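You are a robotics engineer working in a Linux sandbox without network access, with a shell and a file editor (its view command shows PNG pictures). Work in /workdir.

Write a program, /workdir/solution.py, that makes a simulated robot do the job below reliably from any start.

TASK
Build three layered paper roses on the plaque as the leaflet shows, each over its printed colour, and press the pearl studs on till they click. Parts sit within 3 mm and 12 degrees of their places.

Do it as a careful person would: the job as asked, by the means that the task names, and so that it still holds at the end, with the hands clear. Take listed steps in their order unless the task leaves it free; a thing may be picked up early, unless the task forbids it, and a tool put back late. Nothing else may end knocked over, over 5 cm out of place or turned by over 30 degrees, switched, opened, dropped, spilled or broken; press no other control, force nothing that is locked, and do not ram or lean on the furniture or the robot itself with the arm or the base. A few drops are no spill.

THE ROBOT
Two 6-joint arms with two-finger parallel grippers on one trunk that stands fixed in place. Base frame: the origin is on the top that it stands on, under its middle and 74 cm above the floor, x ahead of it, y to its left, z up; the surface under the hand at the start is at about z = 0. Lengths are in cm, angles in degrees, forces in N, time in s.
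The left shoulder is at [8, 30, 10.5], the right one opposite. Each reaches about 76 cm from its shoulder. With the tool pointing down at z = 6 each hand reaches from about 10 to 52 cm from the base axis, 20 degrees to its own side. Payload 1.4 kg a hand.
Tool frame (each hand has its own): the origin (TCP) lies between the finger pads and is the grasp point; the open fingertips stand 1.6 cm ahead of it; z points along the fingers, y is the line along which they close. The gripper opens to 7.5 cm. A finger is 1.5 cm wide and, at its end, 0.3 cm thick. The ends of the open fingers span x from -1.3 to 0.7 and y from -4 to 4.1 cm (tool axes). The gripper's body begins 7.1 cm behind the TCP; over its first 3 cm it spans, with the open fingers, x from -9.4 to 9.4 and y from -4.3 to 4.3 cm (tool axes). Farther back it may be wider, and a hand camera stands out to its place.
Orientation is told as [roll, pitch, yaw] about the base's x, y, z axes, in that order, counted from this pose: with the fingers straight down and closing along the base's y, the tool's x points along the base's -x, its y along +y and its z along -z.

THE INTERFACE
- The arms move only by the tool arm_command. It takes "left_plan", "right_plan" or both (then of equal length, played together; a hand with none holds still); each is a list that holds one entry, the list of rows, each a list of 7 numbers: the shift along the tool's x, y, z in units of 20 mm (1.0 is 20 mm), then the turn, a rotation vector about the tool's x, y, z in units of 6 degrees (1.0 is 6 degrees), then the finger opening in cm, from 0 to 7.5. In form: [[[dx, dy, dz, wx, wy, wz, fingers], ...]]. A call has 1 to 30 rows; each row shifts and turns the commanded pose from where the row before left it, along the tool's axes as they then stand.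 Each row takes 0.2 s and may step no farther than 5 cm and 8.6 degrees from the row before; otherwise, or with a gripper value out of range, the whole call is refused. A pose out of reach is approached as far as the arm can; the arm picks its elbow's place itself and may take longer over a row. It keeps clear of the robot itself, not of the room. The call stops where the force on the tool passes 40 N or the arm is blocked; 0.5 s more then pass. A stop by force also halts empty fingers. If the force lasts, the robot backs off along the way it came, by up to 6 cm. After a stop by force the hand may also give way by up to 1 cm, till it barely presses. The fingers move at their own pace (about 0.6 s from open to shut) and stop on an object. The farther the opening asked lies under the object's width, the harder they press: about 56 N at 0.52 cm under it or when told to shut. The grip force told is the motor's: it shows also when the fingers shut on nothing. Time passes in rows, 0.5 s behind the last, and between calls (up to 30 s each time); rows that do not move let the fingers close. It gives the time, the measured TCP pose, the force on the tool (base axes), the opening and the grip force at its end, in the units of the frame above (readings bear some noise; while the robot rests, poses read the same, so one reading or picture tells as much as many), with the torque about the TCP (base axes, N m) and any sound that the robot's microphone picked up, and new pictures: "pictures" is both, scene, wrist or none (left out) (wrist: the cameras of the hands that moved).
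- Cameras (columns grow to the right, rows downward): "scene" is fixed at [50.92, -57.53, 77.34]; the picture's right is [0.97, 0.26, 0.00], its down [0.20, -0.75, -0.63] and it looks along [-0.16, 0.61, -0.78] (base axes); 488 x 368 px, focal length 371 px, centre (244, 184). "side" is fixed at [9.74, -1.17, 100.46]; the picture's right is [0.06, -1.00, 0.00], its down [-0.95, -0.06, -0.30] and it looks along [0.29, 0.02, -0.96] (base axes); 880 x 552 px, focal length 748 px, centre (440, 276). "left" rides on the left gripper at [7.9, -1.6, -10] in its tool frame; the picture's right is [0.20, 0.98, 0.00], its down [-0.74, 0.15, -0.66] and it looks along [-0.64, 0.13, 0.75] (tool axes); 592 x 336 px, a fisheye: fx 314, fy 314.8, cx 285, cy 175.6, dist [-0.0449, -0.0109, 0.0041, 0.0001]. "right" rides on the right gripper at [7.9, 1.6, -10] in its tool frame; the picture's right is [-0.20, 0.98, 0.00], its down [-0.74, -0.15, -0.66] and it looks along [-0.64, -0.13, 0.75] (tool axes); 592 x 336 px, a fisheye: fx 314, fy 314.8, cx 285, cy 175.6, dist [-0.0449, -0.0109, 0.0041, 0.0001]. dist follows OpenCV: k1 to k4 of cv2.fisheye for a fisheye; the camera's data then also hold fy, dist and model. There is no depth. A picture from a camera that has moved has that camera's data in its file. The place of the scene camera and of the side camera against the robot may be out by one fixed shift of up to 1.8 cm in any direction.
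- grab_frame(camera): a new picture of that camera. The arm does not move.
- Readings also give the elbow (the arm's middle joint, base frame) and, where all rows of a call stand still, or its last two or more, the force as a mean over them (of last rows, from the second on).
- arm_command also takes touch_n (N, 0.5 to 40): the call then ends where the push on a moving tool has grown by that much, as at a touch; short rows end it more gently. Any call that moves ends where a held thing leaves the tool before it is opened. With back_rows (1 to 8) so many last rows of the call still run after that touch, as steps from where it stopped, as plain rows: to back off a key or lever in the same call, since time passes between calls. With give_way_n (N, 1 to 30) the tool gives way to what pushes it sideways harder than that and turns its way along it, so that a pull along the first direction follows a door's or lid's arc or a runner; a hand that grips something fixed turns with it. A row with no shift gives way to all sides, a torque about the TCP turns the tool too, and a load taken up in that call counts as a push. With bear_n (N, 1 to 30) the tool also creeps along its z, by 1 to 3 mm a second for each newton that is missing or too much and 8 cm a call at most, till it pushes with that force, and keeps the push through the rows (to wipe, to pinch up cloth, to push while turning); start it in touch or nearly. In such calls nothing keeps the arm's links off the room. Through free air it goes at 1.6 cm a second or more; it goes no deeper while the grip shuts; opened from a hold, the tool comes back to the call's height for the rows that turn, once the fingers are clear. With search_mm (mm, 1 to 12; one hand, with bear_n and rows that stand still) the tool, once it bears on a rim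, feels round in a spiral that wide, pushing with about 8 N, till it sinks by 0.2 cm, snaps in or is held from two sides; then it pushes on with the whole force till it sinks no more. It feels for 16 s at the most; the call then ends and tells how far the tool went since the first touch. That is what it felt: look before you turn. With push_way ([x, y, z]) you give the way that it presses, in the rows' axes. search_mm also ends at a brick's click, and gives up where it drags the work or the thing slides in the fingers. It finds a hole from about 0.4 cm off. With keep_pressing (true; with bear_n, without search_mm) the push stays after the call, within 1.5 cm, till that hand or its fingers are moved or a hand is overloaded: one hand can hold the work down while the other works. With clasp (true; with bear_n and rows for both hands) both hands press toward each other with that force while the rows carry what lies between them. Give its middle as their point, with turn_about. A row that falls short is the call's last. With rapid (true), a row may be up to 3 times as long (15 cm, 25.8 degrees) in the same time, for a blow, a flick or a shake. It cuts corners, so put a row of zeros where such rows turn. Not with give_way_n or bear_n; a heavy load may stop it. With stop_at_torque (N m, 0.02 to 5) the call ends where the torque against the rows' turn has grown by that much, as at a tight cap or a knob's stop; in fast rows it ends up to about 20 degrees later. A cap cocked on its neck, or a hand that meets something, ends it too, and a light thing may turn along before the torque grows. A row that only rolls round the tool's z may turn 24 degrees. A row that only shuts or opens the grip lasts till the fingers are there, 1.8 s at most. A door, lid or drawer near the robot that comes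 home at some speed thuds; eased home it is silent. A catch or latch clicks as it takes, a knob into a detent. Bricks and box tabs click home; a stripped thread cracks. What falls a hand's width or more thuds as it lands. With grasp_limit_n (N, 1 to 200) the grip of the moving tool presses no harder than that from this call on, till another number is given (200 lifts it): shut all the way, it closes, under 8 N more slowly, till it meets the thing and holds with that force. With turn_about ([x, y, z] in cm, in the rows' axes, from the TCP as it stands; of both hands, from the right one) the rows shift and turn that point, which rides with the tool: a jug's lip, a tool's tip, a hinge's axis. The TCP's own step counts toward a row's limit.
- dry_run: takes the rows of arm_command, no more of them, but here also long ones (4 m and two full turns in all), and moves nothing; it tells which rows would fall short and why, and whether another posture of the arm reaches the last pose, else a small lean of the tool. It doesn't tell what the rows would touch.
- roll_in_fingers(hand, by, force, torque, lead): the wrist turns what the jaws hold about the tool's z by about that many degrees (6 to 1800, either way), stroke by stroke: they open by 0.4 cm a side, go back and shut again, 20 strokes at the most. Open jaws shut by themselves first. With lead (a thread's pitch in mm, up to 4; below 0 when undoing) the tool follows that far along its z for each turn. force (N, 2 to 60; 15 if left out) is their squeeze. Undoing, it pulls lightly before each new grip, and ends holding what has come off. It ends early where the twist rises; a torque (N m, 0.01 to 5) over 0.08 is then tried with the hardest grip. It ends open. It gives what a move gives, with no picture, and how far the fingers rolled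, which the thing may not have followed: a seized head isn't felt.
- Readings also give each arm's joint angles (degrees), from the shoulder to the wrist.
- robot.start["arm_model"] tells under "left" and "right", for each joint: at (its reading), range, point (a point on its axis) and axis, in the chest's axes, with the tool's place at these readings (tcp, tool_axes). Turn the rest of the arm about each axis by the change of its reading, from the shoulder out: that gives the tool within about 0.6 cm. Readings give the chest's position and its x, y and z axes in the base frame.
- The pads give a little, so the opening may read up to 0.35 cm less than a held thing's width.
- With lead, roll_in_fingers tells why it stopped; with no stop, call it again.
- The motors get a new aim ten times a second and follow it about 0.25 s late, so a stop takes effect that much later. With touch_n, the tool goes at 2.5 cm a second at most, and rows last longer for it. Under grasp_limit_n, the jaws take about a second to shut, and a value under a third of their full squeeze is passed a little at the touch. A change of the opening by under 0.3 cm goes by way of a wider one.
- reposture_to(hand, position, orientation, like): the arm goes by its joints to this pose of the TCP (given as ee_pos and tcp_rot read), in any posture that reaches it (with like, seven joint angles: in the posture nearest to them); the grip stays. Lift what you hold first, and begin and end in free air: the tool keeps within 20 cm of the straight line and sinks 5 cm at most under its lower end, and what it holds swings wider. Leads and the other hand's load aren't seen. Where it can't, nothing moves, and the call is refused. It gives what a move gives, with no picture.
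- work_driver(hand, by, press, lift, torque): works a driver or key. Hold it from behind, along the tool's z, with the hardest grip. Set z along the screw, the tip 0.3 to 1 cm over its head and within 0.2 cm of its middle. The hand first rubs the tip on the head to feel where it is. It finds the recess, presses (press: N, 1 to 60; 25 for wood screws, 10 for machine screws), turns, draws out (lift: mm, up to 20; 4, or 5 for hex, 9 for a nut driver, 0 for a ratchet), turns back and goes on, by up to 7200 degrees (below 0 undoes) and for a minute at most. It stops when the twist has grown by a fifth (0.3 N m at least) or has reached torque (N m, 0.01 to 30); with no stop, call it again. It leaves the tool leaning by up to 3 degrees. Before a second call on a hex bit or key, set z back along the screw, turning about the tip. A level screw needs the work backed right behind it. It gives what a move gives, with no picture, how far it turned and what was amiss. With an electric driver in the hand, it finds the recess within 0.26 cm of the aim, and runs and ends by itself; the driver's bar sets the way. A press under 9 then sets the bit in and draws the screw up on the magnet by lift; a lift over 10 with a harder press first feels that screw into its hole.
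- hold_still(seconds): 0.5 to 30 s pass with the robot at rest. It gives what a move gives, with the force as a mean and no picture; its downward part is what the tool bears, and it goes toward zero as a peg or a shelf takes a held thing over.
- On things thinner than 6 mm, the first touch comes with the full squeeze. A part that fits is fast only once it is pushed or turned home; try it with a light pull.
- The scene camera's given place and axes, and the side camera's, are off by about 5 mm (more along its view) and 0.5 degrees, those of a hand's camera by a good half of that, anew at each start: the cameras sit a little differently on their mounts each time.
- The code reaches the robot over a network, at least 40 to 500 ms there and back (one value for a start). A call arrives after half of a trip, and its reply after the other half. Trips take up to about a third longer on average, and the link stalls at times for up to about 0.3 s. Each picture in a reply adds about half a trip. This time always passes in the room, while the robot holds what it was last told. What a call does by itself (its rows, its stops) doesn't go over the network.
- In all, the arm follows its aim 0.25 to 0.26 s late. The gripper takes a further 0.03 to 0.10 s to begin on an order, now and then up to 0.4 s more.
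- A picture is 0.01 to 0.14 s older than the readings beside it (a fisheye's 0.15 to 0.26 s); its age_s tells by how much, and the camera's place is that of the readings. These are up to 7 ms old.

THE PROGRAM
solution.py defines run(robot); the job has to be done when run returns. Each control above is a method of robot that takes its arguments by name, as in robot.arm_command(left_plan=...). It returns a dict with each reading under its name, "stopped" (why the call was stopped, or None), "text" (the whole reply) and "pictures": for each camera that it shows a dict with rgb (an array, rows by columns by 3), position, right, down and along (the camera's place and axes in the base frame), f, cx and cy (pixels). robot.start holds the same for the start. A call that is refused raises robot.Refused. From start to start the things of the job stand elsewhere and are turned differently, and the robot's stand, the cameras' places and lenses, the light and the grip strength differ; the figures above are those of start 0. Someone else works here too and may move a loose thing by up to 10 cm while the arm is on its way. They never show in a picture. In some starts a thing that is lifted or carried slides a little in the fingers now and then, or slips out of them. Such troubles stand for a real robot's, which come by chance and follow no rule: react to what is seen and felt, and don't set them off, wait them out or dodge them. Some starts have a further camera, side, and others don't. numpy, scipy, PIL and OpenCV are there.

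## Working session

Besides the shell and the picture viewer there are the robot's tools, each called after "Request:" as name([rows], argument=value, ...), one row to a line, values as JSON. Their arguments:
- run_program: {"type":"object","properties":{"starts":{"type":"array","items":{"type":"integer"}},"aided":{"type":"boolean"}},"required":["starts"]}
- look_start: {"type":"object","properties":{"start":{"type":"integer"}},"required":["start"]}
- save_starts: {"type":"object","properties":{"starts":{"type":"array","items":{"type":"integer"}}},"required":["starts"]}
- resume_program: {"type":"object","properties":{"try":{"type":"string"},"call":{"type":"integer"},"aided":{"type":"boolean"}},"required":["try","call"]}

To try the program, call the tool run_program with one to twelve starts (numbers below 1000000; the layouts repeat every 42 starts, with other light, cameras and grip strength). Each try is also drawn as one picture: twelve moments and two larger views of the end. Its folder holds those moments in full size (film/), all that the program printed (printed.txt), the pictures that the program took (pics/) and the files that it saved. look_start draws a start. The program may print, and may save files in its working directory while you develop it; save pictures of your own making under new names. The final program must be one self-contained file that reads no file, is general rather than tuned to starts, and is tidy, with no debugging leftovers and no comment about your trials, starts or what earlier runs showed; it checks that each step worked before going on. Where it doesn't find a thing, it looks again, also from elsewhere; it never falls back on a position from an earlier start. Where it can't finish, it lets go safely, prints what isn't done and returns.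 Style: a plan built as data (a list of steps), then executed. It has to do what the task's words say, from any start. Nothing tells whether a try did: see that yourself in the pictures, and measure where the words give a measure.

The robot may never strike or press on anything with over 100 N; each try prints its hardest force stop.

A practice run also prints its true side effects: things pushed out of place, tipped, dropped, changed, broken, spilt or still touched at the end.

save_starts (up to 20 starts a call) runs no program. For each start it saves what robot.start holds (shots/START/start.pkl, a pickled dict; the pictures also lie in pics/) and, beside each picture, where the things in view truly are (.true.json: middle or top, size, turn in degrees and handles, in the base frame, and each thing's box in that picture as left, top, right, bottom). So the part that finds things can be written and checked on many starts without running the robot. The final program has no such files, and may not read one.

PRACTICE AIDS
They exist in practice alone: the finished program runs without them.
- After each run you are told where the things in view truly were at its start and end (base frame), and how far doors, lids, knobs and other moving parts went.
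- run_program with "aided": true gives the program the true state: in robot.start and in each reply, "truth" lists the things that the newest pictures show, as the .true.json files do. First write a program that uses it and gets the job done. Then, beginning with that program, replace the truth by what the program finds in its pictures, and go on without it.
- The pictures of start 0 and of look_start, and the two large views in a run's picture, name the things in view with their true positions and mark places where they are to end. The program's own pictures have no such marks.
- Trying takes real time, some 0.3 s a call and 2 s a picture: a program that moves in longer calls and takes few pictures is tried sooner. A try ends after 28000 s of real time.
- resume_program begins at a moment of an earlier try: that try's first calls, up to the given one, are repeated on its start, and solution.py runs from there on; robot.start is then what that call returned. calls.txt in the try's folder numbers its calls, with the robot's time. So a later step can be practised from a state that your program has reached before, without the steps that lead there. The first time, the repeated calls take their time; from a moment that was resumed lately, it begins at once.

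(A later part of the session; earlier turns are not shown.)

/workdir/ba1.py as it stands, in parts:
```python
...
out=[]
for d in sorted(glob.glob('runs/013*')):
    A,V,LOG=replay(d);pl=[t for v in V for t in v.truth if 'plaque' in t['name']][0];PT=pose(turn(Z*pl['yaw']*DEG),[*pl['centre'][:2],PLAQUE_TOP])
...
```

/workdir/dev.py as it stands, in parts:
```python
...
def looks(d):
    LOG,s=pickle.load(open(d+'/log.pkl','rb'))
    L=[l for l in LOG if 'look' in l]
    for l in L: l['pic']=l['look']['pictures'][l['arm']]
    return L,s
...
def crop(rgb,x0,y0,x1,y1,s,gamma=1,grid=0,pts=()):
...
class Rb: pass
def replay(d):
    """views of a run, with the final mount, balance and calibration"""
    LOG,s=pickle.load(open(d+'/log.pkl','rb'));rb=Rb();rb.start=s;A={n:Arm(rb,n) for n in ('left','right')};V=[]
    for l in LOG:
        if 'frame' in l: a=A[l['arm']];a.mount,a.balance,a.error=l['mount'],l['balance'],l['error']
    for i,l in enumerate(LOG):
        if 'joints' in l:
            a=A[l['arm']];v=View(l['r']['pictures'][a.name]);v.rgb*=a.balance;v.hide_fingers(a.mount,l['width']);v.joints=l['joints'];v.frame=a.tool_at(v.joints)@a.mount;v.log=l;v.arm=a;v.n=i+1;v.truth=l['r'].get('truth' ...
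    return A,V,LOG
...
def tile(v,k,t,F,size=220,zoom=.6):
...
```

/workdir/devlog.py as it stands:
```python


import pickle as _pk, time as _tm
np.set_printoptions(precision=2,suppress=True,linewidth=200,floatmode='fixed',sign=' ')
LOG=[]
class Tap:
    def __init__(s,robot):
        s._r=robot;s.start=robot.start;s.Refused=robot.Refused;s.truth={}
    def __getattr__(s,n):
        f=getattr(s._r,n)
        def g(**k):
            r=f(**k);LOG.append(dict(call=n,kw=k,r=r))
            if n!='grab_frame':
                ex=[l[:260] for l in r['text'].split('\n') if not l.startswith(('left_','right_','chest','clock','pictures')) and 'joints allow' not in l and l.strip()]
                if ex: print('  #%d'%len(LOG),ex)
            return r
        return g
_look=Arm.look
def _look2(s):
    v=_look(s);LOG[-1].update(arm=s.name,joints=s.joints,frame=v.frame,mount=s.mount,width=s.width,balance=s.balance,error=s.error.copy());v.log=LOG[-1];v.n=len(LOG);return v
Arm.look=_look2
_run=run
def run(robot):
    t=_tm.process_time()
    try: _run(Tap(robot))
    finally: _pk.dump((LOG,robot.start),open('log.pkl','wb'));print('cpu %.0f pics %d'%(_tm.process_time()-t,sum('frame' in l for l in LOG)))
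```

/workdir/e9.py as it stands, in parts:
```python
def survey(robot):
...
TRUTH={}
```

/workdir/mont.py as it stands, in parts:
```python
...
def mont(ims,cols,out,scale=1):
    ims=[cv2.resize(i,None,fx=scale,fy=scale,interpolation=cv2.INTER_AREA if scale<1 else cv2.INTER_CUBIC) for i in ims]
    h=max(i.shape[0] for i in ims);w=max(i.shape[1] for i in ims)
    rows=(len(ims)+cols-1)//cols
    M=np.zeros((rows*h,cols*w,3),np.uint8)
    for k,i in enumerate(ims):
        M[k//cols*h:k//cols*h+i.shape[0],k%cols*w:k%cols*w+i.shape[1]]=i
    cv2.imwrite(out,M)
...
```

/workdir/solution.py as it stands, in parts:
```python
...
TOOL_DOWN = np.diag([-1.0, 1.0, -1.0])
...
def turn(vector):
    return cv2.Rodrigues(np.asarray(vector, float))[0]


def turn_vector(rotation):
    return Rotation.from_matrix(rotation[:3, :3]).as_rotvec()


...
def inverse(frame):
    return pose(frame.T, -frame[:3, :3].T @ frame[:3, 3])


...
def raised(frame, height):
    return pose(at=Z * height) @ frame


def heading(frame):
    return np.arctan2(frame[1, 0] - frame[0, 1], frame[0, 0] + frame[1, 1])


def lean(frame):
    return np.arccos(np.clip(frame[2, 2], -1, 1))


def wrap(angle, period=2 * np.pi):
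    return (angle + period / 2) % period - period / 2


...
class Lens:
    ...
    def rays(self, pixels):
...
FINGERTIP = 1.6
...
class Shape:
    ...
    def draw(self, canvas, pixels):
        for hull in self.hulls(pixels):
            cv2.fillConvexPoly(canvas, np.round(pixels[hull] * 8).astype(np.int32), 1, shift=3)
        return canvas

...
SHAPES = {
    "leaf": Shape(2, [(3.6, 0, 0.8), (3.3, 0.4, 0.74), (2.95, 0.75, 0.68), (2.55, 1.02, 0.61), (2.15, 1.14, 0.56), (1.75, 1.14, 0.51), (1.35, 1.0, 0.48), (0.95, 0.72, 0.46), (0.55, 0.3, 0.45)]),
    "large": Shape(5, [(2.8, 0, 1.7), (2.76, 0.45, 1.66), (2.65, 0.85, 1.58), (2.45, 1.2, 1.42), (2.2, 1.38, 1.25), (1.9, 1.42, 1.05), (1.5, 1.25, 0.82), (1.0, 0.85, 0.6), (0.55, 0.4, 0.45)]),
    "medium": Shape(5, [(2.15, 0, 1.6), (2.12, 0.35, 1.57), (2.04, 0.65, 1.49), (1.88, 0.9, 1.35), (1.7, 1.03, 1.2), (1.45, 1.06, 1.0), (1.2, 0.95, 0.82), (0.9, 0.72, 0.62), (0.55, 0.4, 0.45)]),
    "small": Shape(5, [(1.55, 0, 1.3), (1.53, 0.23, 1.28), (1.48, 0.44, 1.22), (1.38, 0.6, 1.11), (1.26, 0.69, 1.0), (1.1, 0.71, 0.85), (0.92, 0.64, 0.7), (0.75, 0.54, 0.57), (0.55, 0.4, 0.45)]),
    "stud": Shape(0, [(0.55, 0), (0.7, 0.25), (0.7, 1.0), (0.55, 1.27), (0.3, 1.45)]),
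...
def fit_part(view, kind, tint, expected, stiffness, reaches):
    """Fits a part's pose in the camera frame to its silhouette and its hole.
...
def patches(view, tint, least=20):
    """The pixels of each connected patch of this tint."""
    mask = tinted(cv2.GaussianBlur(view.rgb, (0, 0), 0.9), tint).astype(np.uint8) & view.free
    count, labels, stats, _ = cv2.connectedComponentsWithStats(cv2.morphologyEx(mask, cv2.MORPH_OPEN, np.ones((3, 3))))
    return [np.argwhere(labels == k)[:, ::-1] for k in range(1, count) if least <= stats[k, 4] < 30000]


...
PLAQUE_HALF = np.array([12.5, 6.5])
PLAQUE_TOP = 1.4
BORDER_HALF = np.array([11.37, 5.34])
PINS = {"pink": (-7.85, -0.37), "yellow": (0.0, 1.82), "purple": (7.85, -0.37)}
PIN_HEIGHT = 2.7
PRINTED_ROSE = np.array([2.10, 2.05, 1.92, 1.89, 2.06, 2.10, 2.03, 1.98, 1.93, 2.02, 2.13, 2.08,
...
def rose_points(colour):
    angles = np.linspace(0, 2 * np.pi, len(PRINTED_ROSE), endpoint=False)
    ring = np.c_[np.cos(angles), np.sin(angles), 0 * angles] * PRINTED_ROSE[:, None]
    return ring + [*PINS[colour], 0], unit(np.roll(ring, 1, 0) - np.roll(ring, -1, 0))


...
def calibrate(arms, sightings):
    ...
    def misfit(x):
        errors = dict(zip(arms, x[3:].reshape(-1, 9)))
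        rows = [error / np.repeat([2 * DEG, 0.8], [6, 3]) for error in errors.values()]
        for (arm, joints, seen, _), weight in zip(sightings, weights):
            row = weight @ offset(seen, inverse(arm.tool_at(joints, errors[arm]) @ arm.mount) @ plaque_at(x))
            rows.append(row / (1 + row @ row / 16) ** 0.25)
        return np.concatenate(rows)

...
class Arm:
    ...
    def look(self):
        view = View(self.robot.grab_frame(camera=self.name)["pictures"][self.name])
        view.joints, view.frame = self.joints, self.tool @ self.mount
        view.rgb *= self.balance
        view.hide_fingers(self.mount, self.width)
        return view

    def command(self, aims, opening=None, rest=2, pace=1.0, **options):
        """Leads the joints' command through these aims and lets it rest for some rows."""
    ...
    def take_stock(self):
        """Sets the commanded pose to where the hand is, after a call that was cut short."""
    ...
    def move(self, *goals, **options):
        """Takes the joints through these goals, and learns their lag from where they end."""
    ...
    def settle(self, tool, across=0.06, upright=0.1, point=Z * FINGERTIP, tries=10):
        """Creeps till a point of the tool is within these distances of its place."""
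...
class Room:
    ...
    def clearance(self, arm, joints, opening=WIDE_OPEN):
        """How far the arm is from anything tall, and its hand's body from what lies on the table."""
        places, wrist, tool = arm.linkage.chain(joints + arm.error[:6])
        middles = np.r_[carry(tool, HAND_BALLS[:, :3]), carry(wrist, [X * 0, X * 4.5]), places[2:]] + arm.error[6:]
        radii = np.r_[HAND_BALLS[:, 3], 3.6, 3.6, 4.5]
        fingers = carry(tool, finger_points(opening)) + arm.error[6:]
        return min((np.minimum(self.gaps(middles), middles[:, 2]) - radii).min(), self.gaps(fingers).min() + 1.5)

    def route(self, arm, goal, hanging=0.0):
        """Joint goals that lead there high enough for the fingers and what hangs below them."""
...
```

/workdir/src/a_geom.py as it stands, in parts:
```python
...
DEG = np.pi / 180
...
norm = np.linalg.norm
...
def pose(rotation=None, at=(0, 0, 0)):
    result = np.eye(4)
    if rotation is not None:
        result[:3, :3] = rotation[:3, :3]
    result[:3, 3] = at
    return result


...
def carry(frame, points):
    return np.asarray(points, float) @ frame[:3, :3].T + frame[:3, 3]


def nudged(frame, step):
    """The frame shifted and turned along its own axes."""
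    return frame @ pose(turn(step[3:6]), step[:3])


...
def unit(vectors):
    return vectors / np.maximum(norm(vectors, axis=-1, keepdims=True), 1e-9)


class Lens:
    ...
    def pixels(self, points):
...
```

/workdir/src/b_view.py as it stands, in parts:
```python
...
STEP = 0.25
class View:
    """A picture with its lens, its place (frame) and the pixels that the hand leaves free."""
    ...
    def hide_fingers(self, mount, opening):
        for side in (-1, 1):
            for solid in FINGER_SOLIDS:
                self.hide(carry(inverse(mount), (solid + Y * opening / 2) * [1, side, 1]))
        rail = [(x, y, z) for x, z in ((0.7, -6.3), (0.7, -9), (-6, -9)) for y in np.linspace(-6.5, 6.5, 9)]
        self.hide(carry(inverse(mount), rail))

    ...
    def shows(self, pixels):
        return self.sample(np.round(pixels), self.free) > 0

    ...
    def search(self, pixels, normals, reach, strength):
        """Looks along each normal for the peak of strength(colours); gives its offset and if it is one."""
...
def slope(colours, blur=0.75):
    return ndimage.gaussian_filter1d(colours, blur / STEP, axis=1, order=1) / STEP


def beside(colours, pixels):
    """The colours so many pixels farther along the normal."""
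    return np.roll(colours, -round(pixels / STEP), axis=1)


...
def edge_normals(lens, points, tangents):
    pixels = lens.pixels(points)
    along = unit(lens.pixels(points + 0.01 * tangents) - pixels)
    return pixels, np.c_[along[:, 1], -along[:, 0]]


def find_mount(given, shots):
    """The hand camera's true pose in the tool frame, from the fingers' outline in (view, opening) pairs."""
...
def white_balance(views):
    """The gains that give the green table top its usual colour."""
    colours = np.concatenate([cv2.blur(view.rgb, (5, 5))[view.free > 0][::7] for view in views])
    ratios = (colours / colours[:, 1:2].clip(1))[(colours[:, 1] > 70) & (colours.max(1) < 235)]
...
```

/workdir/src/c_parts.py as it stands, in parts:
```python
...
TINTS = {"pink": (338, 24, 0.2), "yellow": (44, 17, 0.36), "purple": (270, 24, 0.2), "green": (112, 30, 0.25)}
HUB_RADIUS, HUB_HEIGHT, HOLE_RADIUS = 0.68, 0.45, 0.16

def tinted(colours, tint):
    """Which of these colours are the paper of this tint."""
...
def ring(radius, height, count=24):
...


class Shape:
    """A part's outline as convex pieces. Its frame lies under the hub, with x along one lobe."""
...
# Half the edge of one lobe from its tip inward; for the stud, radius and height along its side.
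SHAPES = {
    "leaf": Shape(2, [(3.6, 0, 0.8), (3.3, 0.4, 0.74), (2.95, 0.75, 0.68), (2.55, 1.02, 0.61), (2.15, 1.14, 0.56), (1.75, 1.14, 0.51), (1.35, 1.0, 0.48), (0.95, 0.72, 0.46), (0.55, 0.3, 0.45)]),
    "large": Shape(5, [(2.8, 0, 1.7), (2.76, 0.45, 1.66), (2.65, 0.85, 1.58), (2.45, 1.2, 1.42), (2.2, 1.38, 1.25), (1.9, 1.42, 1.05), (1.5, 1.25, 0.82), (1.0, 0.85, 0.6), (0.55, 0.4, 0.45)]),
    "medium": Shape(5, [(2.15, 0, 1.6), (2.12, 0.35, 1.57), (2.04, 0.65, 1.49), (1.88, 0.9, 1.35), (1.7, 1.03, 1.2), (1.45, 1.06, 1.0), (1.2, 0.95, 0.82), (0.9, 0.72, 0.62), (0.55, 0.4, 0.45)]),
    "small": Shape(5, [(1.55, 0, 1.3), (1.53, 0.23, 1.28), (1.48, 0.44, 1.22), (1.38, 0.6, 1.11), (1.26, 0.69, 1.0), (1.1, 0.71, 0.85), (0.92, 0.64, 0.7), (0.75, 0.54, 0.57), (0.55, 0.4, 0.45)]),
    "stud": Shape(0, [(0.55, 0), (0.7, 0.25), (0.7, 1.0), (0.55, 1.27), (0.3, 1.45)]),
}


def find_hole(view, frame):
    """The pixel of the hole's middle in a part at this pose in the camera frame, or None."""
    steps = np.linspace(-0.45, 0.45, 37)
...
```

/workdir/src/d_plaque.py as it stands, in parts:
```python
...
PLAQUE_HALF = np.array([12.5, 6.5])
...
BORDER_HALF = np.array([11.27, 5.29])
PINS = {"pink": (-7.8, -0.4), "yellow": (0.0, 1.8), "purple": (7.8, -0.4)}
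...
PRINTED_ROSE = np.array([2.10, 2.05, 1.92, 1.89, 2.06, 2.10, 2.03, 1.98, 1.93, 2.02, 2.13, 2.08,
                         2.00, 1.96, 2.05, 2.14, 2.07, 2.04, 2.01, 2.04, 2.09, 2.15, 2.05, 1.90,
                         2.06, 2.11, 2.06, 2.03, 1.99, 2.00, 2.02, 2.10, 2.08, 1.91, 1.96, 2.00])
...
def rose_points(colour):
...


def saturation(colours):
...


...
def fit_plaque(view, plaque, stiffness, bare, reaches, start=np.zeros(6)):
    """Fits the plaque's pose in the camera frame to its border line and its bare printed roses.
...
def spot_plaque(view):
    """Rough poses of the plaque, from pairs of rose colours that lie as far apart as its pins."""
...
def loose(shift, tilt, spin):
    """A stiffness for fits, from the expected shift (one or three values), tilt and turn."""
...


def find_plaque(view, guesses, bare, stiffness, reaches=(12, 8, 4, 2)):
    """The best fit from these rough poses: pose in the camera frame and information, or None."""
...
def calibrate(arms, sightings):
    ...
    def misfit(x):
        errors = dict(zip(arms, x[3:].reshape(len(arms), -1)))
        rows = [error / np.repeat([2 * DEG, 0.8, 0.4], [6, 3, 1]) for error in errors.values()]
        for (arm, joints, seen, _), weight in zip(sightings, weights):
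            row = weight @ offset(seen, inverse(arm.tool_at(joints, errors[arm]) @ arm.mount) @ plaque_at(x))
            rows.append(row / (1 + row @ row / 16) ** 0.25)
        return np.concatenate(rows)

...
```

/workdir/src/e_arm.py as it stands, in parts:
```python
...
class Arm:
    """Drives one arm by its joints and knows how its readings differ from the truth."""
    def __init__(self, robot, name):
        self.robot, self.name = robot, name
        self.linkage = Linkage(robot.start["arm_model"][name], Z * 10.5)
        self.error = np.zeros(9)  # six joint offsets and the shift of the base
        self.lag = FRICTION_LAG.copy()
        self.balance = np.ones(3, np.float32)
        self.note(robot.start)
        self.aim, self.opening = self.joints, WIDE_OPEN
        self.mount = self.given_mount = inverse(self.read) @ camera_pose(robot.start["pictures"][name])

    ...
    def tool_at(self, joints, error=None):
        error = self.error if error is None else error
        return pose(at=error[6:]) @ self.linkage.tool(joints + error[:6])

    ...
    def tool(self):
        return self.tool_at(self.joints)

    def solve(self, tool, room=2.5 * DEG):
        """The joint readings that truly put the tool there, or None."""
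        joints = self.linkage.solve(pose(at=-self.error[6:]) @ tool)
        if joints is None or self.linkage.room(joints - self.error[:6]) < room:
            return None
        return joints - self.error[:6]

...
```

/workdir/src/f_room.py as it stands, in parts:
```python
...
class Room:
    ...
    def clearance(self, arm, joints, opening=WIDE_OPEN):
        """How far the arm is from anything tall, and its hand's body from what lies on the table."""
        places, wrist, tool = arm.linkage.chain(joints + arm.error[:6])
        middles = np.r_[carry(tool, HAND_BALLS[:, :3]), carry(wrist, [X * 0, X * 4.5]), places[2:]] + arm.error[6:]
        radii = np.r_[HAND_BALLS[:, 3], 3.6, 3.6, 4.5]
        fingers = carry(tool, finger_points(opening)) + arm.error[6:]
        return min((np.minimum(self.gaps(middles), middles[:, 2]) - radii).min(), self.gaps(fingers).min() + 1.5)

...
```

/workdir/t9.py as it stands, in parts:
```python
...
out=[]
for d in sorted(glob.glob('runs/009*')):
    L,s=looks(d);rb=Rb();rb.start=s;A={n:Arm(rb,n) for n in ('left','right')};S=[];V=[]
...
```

View /workdir/tmp/m.png

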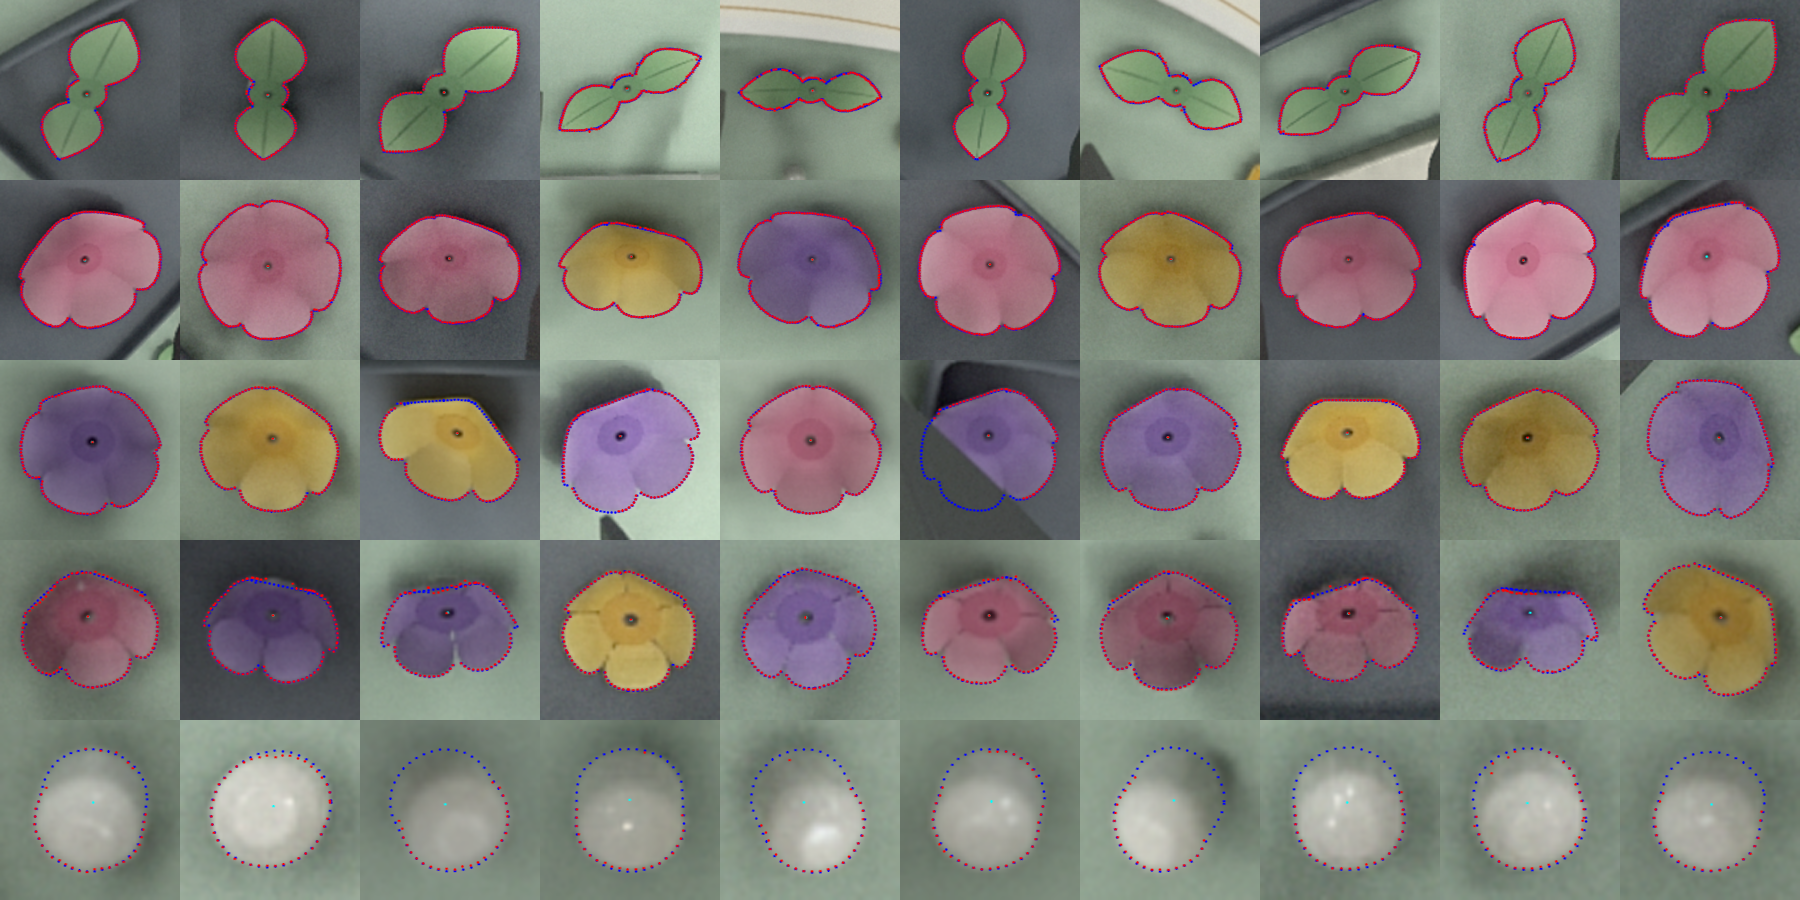

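```bash
cd /workdir && python3 - <<'E'
import re
s=open('src/c_parts.py').read()
a=s.index('SHAPES = {');b=s.index('}\n',a)
s=s[:a]+'''SHAPES = {
    "leaf": Shape(2, [(3.63, 0, 0.73), (3.3, 0.4, 0.67), (2.94, 0.74, 0.62), (2.55, 1.02, 0.57), (2.16, 1.19, 0.53),
                      (1.73, 1.24, 0.48), (1.29, 1.12, 0.46), (0.86, 0.82, 0.44), (0.48, 0.36, 0.45)]),
    "large": Shape(5, [(2.83, 0, 1.63), (2.79, 0.46, 1.62), (2.72, 0.88, 1.54), (2.55, 1.29, 1.37), (2.25, 1.5, 1.14),
                       (1.89, 1.5, 0.92), (1.46, 1.32, 0.74), (1.0, 0.85, 0.59), (0.55, 0.4, 0.44)]),
    "medium": Shape(5, [(2.17, 0, 1.53), (2.14, 0.35, 1.51), (2.09, 0.67, 1.44), (1.98, 0.99, 1.28),
                        (1.75, 1.15, 1.05), (1.43, 1.18, 0.79), (0.83, 0.8, 0.48), (0.4, 0.5, 0.4)]),
    "small": Shape(5, [(1.56, 0, 1.24), (1.55, 0.23, 1.23), (1.52, 0.45, 1.17), (1.45, 0.66, 1.05),
                       (1.3, 0.8, 0.87), (1.08, 0.83, 0.66), (0.68, 0.64, 0.44), (0.4, 0.5, 0.4)]),
    "stud": Shape(0, [(0.5, 0), (0.7, 0.25), (0.7, 1.03), (0.57, 1.25), (0.32, 1.47)]),
'''+s[b:]
s=s.replace("= 0.68, 0.45, 0.16","= 0.75, 0.45, 0.16")
open('src/c_parts.py','w').write(s)
s=open('src/d_plaque.py').read()
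s=s.replace("PLAQUE_TOP = 1.4","PLAQUE_TOP = 1.6").replace("[11.37, 5.34]","[11.27, 5.29]").replace("(-7.85, -0.37)","(-7.8, -0.4)").replace("(7.85, -0.37)","(7.8, -0.4)").replace("1.82)","1.8)").replace("PIN_HEIGHT = 2.7","PIN_HEIGHT = 2.5")
s=s.replace("    ring = np.c_[np.cos(angles), np.sin(angles), 0 * angles] * PRINTED_ROSE[:, None]\n    return ring + [*PINS[colour], 0], unit(np.roll(ring, 1, 0) - np.roll(ring, -1, 0))","    rim = ring(PRINTED_ROSE, 0, len(PRINTED_ROSE))\n    return rim + [*PINS[colour], 0], unit(np.roll(rim, 1, 0) - np.roll(rim, -1, 0))").replace("    angles = np.linspace(0, 2 * np.pi, len(PRINTED_ROSE), endpoint=False)\n","")
s=s.replace("reshape(-1, 9)","reshape(len(arms), -1)").replace("np.repeat([2 * DEG, 0.8], [6, 3])","np.repeat([2 * DEG, 0.8, 0.4], [6, 3, 1])")
open('src/d_plaque.py','w').write(s)
s=open('src/e_arm.py').read()
s=s.replace("np.zeros(9)  # six joint offsets and the shift of the base","np.zeros(10)  # six joint offsets, the shift of the base and the hand's extra length").replace("pose(at=error[6:]) @ self.linkage.tool(joints + error[:6])","pose(at=error[6:9]) @ self.linkage.tool(joints + error[:6]) @ pose(at=Z * error[9])").replace("pose(at=-self.error[6:]) @ tool)","pose(at=-self.error[6:9]) @ tool @ pose(at=-Z * self.error[9]))")
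open('src/e_arm.py','w').write(s)
s=open('src/f_room.py').read()
s=s.replace("arm.error[6:]","arm.error[6:9]")
open('src/f_room.py','w').write(s)
E
cat > ba3.py <<'E'
from dev import *
import dev
M=[]
for d in sorted(glob.glob('runs/013*')):
    A,V,LOG=replay(d)
    for a in A.values(): M.append(a.mount[:3,3]-a.given_mount[:3,3])
print('mount',np.mean(M,0),np.std(M,0))
W=[]
for d in sorted(glob.glob('runs/009*')):
    L,s=looks(d);rb=Rb();rb.start=s
    for n in ('left','right'):
        a=Arm(rb,n);LL=[l for l in L if l['arm']==n];vs=[View(l['pic']) for l in LL];a.mount=find_mount(a.given_mount,[(v,l['w']) for v,l in zip(vs,LL)][:5])
        for v,l in zip(vs,LL): v.hide_fingers(a.mount,l['w']);v.frame=a.tool_at(l['q'])@a.mount
        b=white_balance(vs[:5])
        for v,l in zip(vs,LL):
            if l['tag']!='plaque': continue
            v.rgb*=b;f=find_plaque(v,spot_plaque(v),PINS,loose(2,.07,.1),(24,12,8,4,2))
            if f: W.append((v,f[0]))
for d in sorted(glob.glob('runs/013*'))[:4]:
    A,V,LOG=replay(d)
    for v in V:
        if 'survey' in v.log: continue
        f=find_plaque(v,spot_plaque(v),PINS,loose(2,.03,.1),(24,12,8,4,2))
        if f: W.append((v,f[0]))
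print(len(W))
def pinline(c):
    g=ndimage.gaussian_filter1d(c[...,2],1.5/STEP,axis=1);l,r=beside(c,-6),beside(c,6)
    return (255-g)/50*(tinted(l,'pearl')&tinted(r,'pearl')&(saturation(c)>.4))
OB=[]
for v,F in W:
    st,I,m,_=fit_plaque(v,F,loose(1,.03,.1),PINS,(3,2));F=nudged(F,st);pm=[]
    for k,c in enumerate(PINS):
        P=np.c_[np.tile(PINS[c],(12,1)),np.linspace(.8,2.2,12)];px,nn=edge_normals(v.lens,carry(F,P),np.tile(F[:3,2],(12,1)))
        w=.13*314/norm(carry(F,P[0]))
        E=[v.search(px+sg*w*nn,sg*nn,3,lambda c:slope(c[...,2])/5*(tinted(beside(c,2.5),'pearl')&(saturation(beside(c,-1.5))>.35))) for sg in (1,-1)]
        ok=E[0][1]&E[1][1]
        pm+=[(k,*r) for r in np.c_[P,px+nn*((E[0][0]-E[1][0])/2)[:,None],nn,(2*w+E[0][0]+E[1][0])/w*.13][ok]]
    OB.append((v,F,m,np.reshape(pm,(-1,9))))
print('pin dia',np.median(np.concatenate([o[3][:,8] for o in OB if norm(o[1][:3,3])<22])))
def model(m,s):
    P=m[:,:3].copy();bx=abs(P[:,0])==BORDER_HALF[0];by=abs(P[:,1])==BORDER_HALF[1];P[by,1]+=np.sign(P[by,1])*s[0]
    r=~(bx|by);k=np.round(P[r,0]/7.8).astype(int)+1;c=np.array(list(PINS.values()))[k];d=P[r,:2]-c;j=np.round(np.arctan2(d[:,1],d[:,0])/DEG/10).astype(int)%36
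    P[r,:2]+=s[7:13].reshape(3,2)[k]+unit(d)*s[13:][j,None];return P
def res(o,p,s):
    v,F,m,pm=o;G=nudged(F,p);Q=pm[:,1:4].copy();Q[:,:2]+=s[1:7].reshape(3,2)[pm[:,0].astype(int)]
    return np.r_[((v.lens.pixels(carry(G,model(m,s)))-m[:,3:5])*m[:,5:]).sum(1),((v.lens.pixels(carry(G,Q))-pm[:,4:6])*pm[:,6:8]).sum(1)]/.3
s=np.zeros(49);Pp=np.zeros((len(OB),6));sg=np.r_[[.1]*7,[.01]*6,[.1]*36]
for it in range(5):
    N=49+6*len(OB);H=np.eye(N)*1e-2;g=np.zeros(N);H[:49,:49]+=np.diag(1/sg**2);g[:49]=s/sg**2
    for i,o in enumerate(OB):
        z=np.r_[s,Pp[i]];f=lambda z:res(o,z[49:],z[:49]);r=f(z);J=np.array([(f(z+d)-r)/1e-5 for d in np.eye(55)*1e-5]).T;w=1/(1+r*r);ii=np.r_[:49,49+6*i:55+6*i]
        H[np.ix_(ii,ii)]+=J.T@(J*w[:,None]);g[ii]+=J.T@(w*r)
    d=np.linalg.solve(H,-g);s+=d[:49];Pp+=d[49:].reshape(-1,6)
print(s[:13],np.sqrt(np.diag(np.linalg.inv(H)))[:7]);print([float('%.2f'%a) for a in PRINTED_ROSE+s[13:]])
T=[]
for (v,F,m,pm),p in zip(OB,Pp):
    for c in PINS:
        P=carry(nudged(F,p),[[*PINS[c],z] for z in (0,2.5)]);px=v.lens.pixels(P)
        if v.shows(px[None]).all() and px[1].min()>15 and px[1,1]<320 and px[1,0]<575:
            x,y=np.round(px[1]).astype(int);T.append((norm(px[0]-px[1]),crop(v.rgb.clip(0,255),x-15,y-15,x+15,y+15,6,pts=[(px,(255,0,0))])))
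mont([t for _,t in sorted(T,key=lambda t:-t[0])[:20]],10,'tmp/m.png')
E
time python3 ba3.py
```

```text
Traceback (most recent call last):
  File "/workdir/ba3.py", line 5, in <module>
    A,V,LOG=replay(d)
            ~~~~~~^^^
  File "/workdir/dev.py", line 32, in replay
    a=A[l['arm']];v=View(l['r']['pictures'][a.name]);v.rgb*=a.balance;v.hide_fingers(a.mount,l['width']);v.joints=l['joints'];v.frame=a.tool_at(v.joints)@a.mount;v.log=l;v.arm=a;v.n=i+1;v.truth=l['r'].get('truth',[]);V.append(v)
                                                                                                                                      ~~~~~~~~~^^^^^^^^^^
  File "src/e_arm.py", line 39, in tool_at
    return pose(at=error[6:9]) @ self.linkage.tool(joints + error[:6]) @ pose(at=Z * error[9])
                                                                                     ~~~~~^^^
IndexError: index 9 is out of bounds for axis 0 with size 9

real	0m0.759s
user	0m0.812s
sys	0m0.123s
```

View /workdir/tmp/m.png

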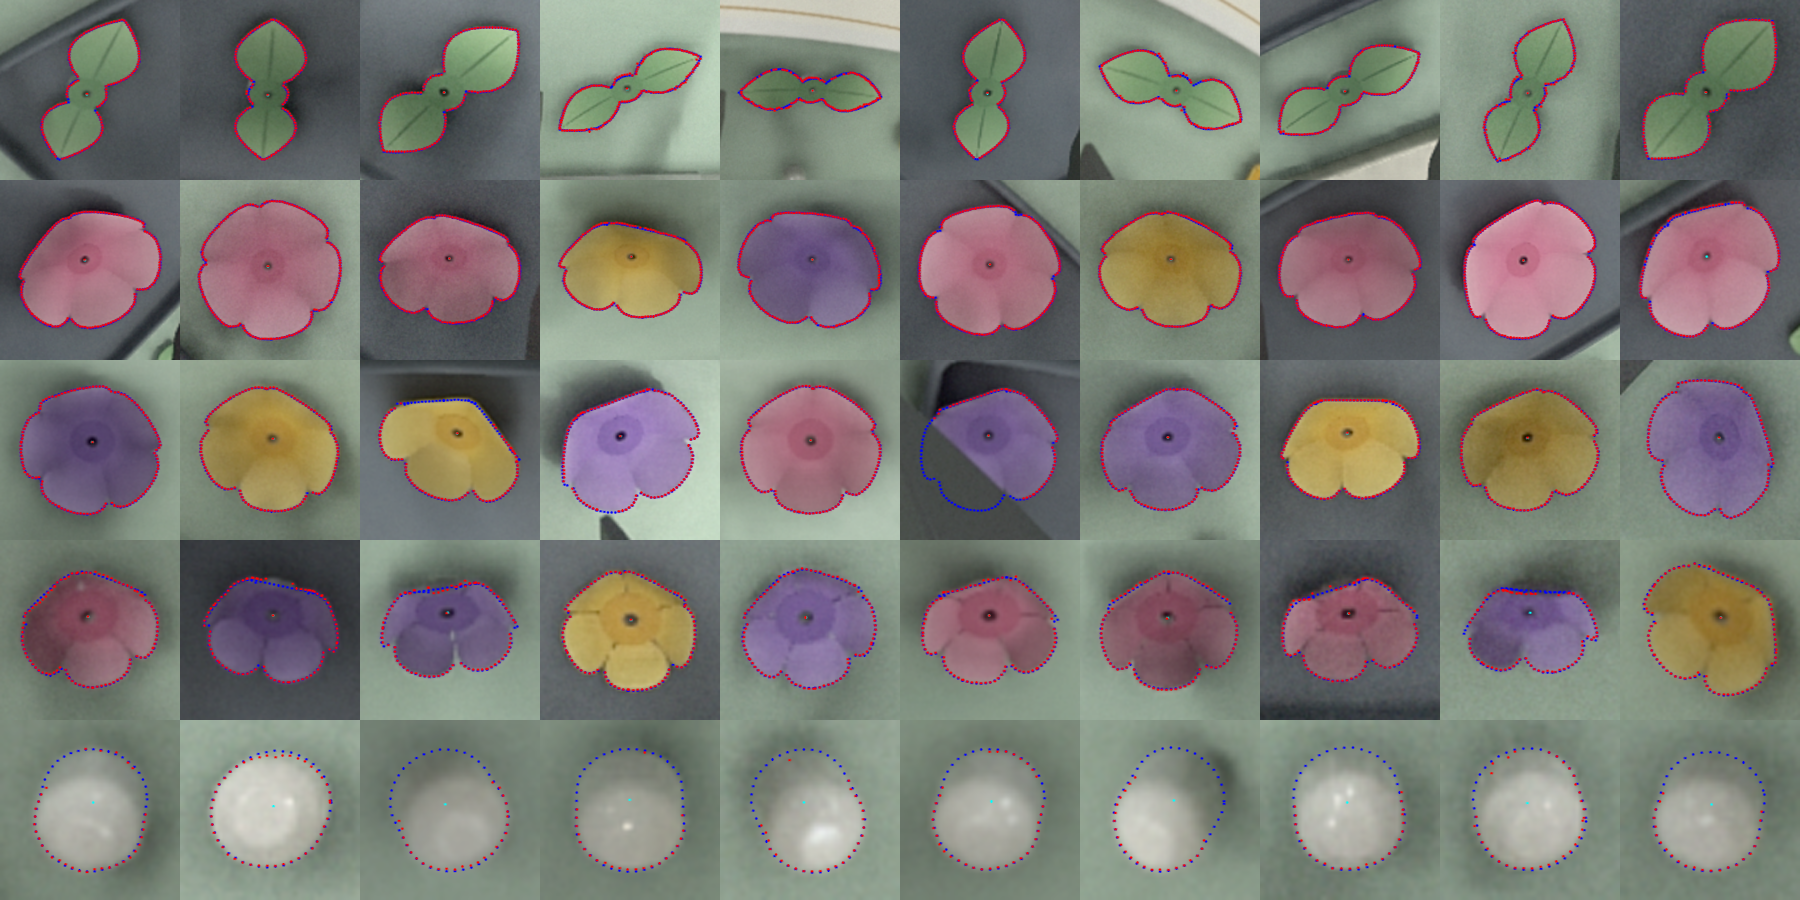

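```bash
cd /workdir && rm -f tmp/m.png; sed -i "s/l\['balance'\],l\['error'\]/l['balance'],np.r_[l['error'],0][:10]/" dev.py && time python3 ba3.py
```

```text
mount [0.028 0.012 0.178] [0.289 0.253 0.331]
79
pin dia 0.2731275412129335
[-0.011 -0.005  0.014 -0.004  0.012 -0.029  0.01  -0.008  0.002 -0.003  0.003  0.013 -0.005] [0.001 0.006 0.004 0.006 0.004 0.005 0.004]
[2.08, 2.04, 1.91, 1.89, 2.04, 2.07, 2.0, 1.95, 1.9, 1.99, 2.09, 2.04, 1.96, 1.92, 2.01, 2.11, 2.04, 2.0, 1.97, 2.0, 2.04, 2.1, 2.02, 1.87, 2.01, 2.07, 2.03, 2.0, 1.97, 1.97, 2.0, 2.08, 2.06, 1.91, 1.94, 1.99]
real	0m39.743s
user	0m44.178s
sys	0m0.639s
```

View /workdir/tmp/m.png

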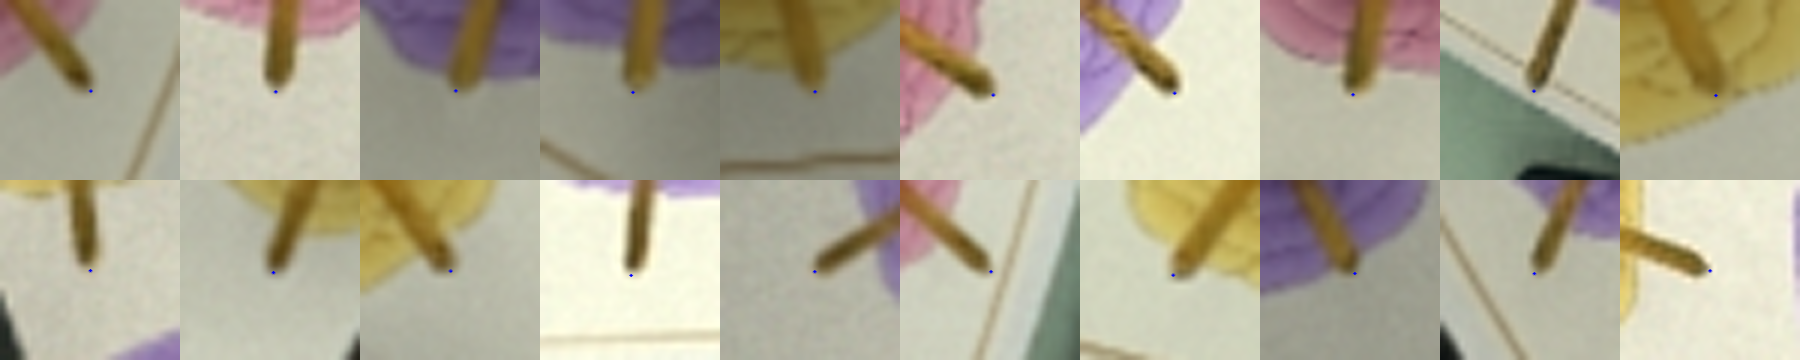

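```bash
cd /workdir && python3 - <<'E'
s=open('src/d_plaque.py').read()
a=s.index('PRINTED_ROSE = ');b=s.index('])',a)
s=s[:a]+'''PRINTED_ROSE = np.array([2.08, 2.04, 1.91, 1.89, 2.04, 2.07, 2.00, 1.95, 1.90, 1.99, 2.09, 2.04,
                         1.96, 1.92, 2.01, 2.11, 2.04, 2.00, 1.97, 2.00, 2.04, 2.10, 2.02, 1.87,
                         2.01, 2.07, 2.03, 2.00, 1.97, 1.97, 2.00, 2.08, 2.06, 1.91, 1.94, 1.99'''+s[b:]
s=s.replace("5.29]","5.28]").replace("PIN_HEIGHT = 2.5","PIN_HEIGHT = 2.45")
open('src/d_plaque.py','w').write(s)
E
cat > e11.py <<'E'
TURNS={'leaf':{'pink':55,'yellow':10,'purple':-55},'large':36,'medium':0,'small':36,'stud':0}
GRIP={'leaf':(.25,.15),'large':(1.55,.65),'medium':(1.45,.65),'small':(1.15,.6),'stud':(.75,.3)}
def grasp(k,psi,tau):
    h,d=GRIP[k];return pose(turn(Z*psi)@turn(Y*tau)@TOOL_DOWN,Z*h)@pose(at=[0,0,-(FINGERTIP-d)])
def six(F): return np.r_[F[:3,3],turn_vector(F)/DEG]
def examine(v,k,t,W,first):
    F=inverse(v.frame)@W;c=carry(F,Z*SHAPES[k].height*.7);p=v.lens.pixels(c)
    if first:
        Ar=SHAPES[k].draw(np.zeros((800,1000),np.uint8),v.lens.pixels(carry(F,SHAPES[k].corners))+200).sum()
        C=[q.mean(0) for q in patches(v,t) if .3<len(q)/Ar<1.5]
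        F[:3,3]+=v.lens.rays(min(C,key=lambda q:norm(q-p)))*norm(c)-c
    G,I,q=fit_part(v,k,t,F,loose([.5,.5,.1],.01,.001) if k=='stud' else loose(.5,.03,.1),(10,6,3,2));v.log['fits']=v.log.get('fits',[])+[(k,t,G)]
    return v.frame@G,q
def run(robot):
    A,P,room=survey(robot);TH=list(TRUTH.values());pl=[t for t in TH if 'plaque' in t['name']][0];Wd=P@inverse(pose(turn(Z*pl['yaw']*DEG),[*pl['centre'][:2],PLAQUE_TOP]))
    bare=list(PINS);last=None
    def track(v,P):
        f=find_plaque(v,[P],bare,loose([.5,.5,.2],.006,.02),(16,8,4,2));v.log['plaque']=f[0];return v.frame@f[0]
    def inhand(v,k,t,H):
        G,I,q=fit_part(v,k,t,inverse(a.mount)@H,loose(.15,.02,.001) if k=='stud' else loose(.3,.08,.1),(10,6,3,2));v.log['fits']=[(k,t,G)];H=a.mount@G
        print('   held #%d'%v.n,six(g@H),round(q,2),a.width,a.reply[a.name+'_gripper_force']);return H
    for col,k,off,force in JOBS:
        lvl=list(SHAPES).index(k);t={'leaf':'green','stud':'pearl'}.get(k,col);n=SHAPES[k].lobes or 12;opts=[]
        seat=pose(turn(Z*(TURNS[k][col] if k=='leaf' else TURNS[k])*DEG),[*PINS[col],0])
        for th in TH:
            if k not in th['name'] or (t==col and col not in th['name']): continue
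            W=Wd@pose(turn(Z*th['yaw']*DEG),[*th['centre'][:2],max(0,th['foot_top_z'][0])])
            for a in A:
              for tau in (0,-10,-20,-28):
                for i in range(n if k=='stud' else 2):
                  g=grasp(k,(off+(360/n if k=='stud' else 180)*i)*DEG,tau*DEG)
                  for j,m in itertools.product(range(1 if k=='stud' else n),range(n)):
                    Wj=W@pose(turn(Z*j*2*np.pi/n));Sm=seat@pose(turn(Z*m*2*np.pi/n))
                    Q=[a.solve(T) for T in (Wj@g,raised(Wj@g,5.5),raised(P@Sm@g,4.2),P@Sm@g)]
                    if all(q is not None for q in Q) and room.clearance(a,Q[0])>1: opts.append((abs(tau)/10+abs(Q[0][5])+abs(Q[3][5]),a,g,Wj,Sm,th))
        if not opts: print(col,k,'no option');continue
        _,a,g,W,seat,th=min(opts,key=lambda o:o[0]);TH.remove(th);print(col,k,a.name,'off',off,'tilt',round(180-lean(g)/DEG),th['centre'])
        if last and last is not a: last.move(*room.route(last,np.radians([65*last.linkage.side,0,80,85,0,0])))
        last=a;wide=min(7.5,(1.5 if k=='leaf' else 2*SHAPES[k].radius)+2)
        try:
            a.move(*room.route(a,a.solve(raised(W@g,5.5))),opening=wide);W,q=examine(a.look(),k,t,W,1)
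            a.move(a.solve(raised(W@g,1.6),0));W2,q2=examine(a.look(),k,t,W,0);print('   seen',six(inverse(W)@W2),round(q,2),round(q2,2),'z %.2f lean %.1f'%(W2[2,3],lean(W2)/DEG));W=W2
            a.move(a.solve(raised(W@g,.2),0));a.settle(W@g,.1,.08);print('   at',six(inverse(W)@a.tool@inverse(g)))
            H=inverse(a.tool)@W;H[1,3]=0
            a.command([],opening=0,rest=10,grasp_limit_n=force);H=inhand(a.look(),k,t,H)
            a.move(a.solve(raised(a.tool,5.5),0));H=inhand(a.look(),k,t,H)
            at=lambda z:raised(P@seat,z)@inverse(H)
            a.move(*room.route(a,a.solve(at(PIN_HEIGHT+1.5),0),1));v=a.look();P=track(v,P)
            for z in (PIN_HEIGHT+.35,PIN_HEIGHT+.25,PIN_HEIGHT-.3,max(lvl*.45+.3,PIN_HEIGHT-1)):
                if z>PIN_HEIGHT+.3: a.move(a.solve(at(z+.1),0))
                a.settle(at(z),.05 if z>PIN_HEIGHT else .1,.1,H[:3,3],10 if z>PIN_HEIGHT else 3);b=six(inverse(P@seat)@a.tool@H)[:3];v=a.look();P=track(v,P);print('   z %.2f'%z,b,six(inverse(P@seat)@a.tool@H),a.reply[a.name+'_force'])
                if z<PIN_HEIGHT: inhand(v,k,t,H)
            if k=='stud':
                for f in (8,16,25):
                    a.command([],rest=8,bear_n=f);print('   press',six(inverse(P@seat)@a.tool@H),a.reply[a.name+'_force']);a.take_stock()
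            a.command([],opening=a.width+1,rest=4);a.move(a.solve(raised(a.tool,3),0));v=a.look()
            if col in bare: bare.remove(col)
            PT=[pose(turn(Z*x['yaw']*DEG),[*x['centre'][:2],PLAQUE_TOP]) for x in v.log['r']['truth'] if 'plaque' in x['name']][0]
            for x in v.log['r']['truth']:
                c=carry(inverse(PT),x['centre'])-[*PINS[col],0]
                if x['name']==th['name'] and norm(c)<4: print('   => #%d'%v.n,c,x['foot_top_z'],'tilt',x['tilt'],'yaw %.0f'%wrap(x['yaw']-heading(PT@seat)/DEG,360/n))
        except Exception as e:
            print('   FAIL',repr(e));a.command([],opening=wide,rest=4);a.move(a.joints-[0,.2,0,0,0,0])
JOBS=[(c,k,o if k not in('leaf','stud') else 0,{'leaf':10,'stud':40}.get(k,4)) for k in SHAPES for c,o in (('pink',0),('yellow',90))]
E
cat src/*.py e9.py e11.py devlog.py > solution.py
```

```text
(no output)
```

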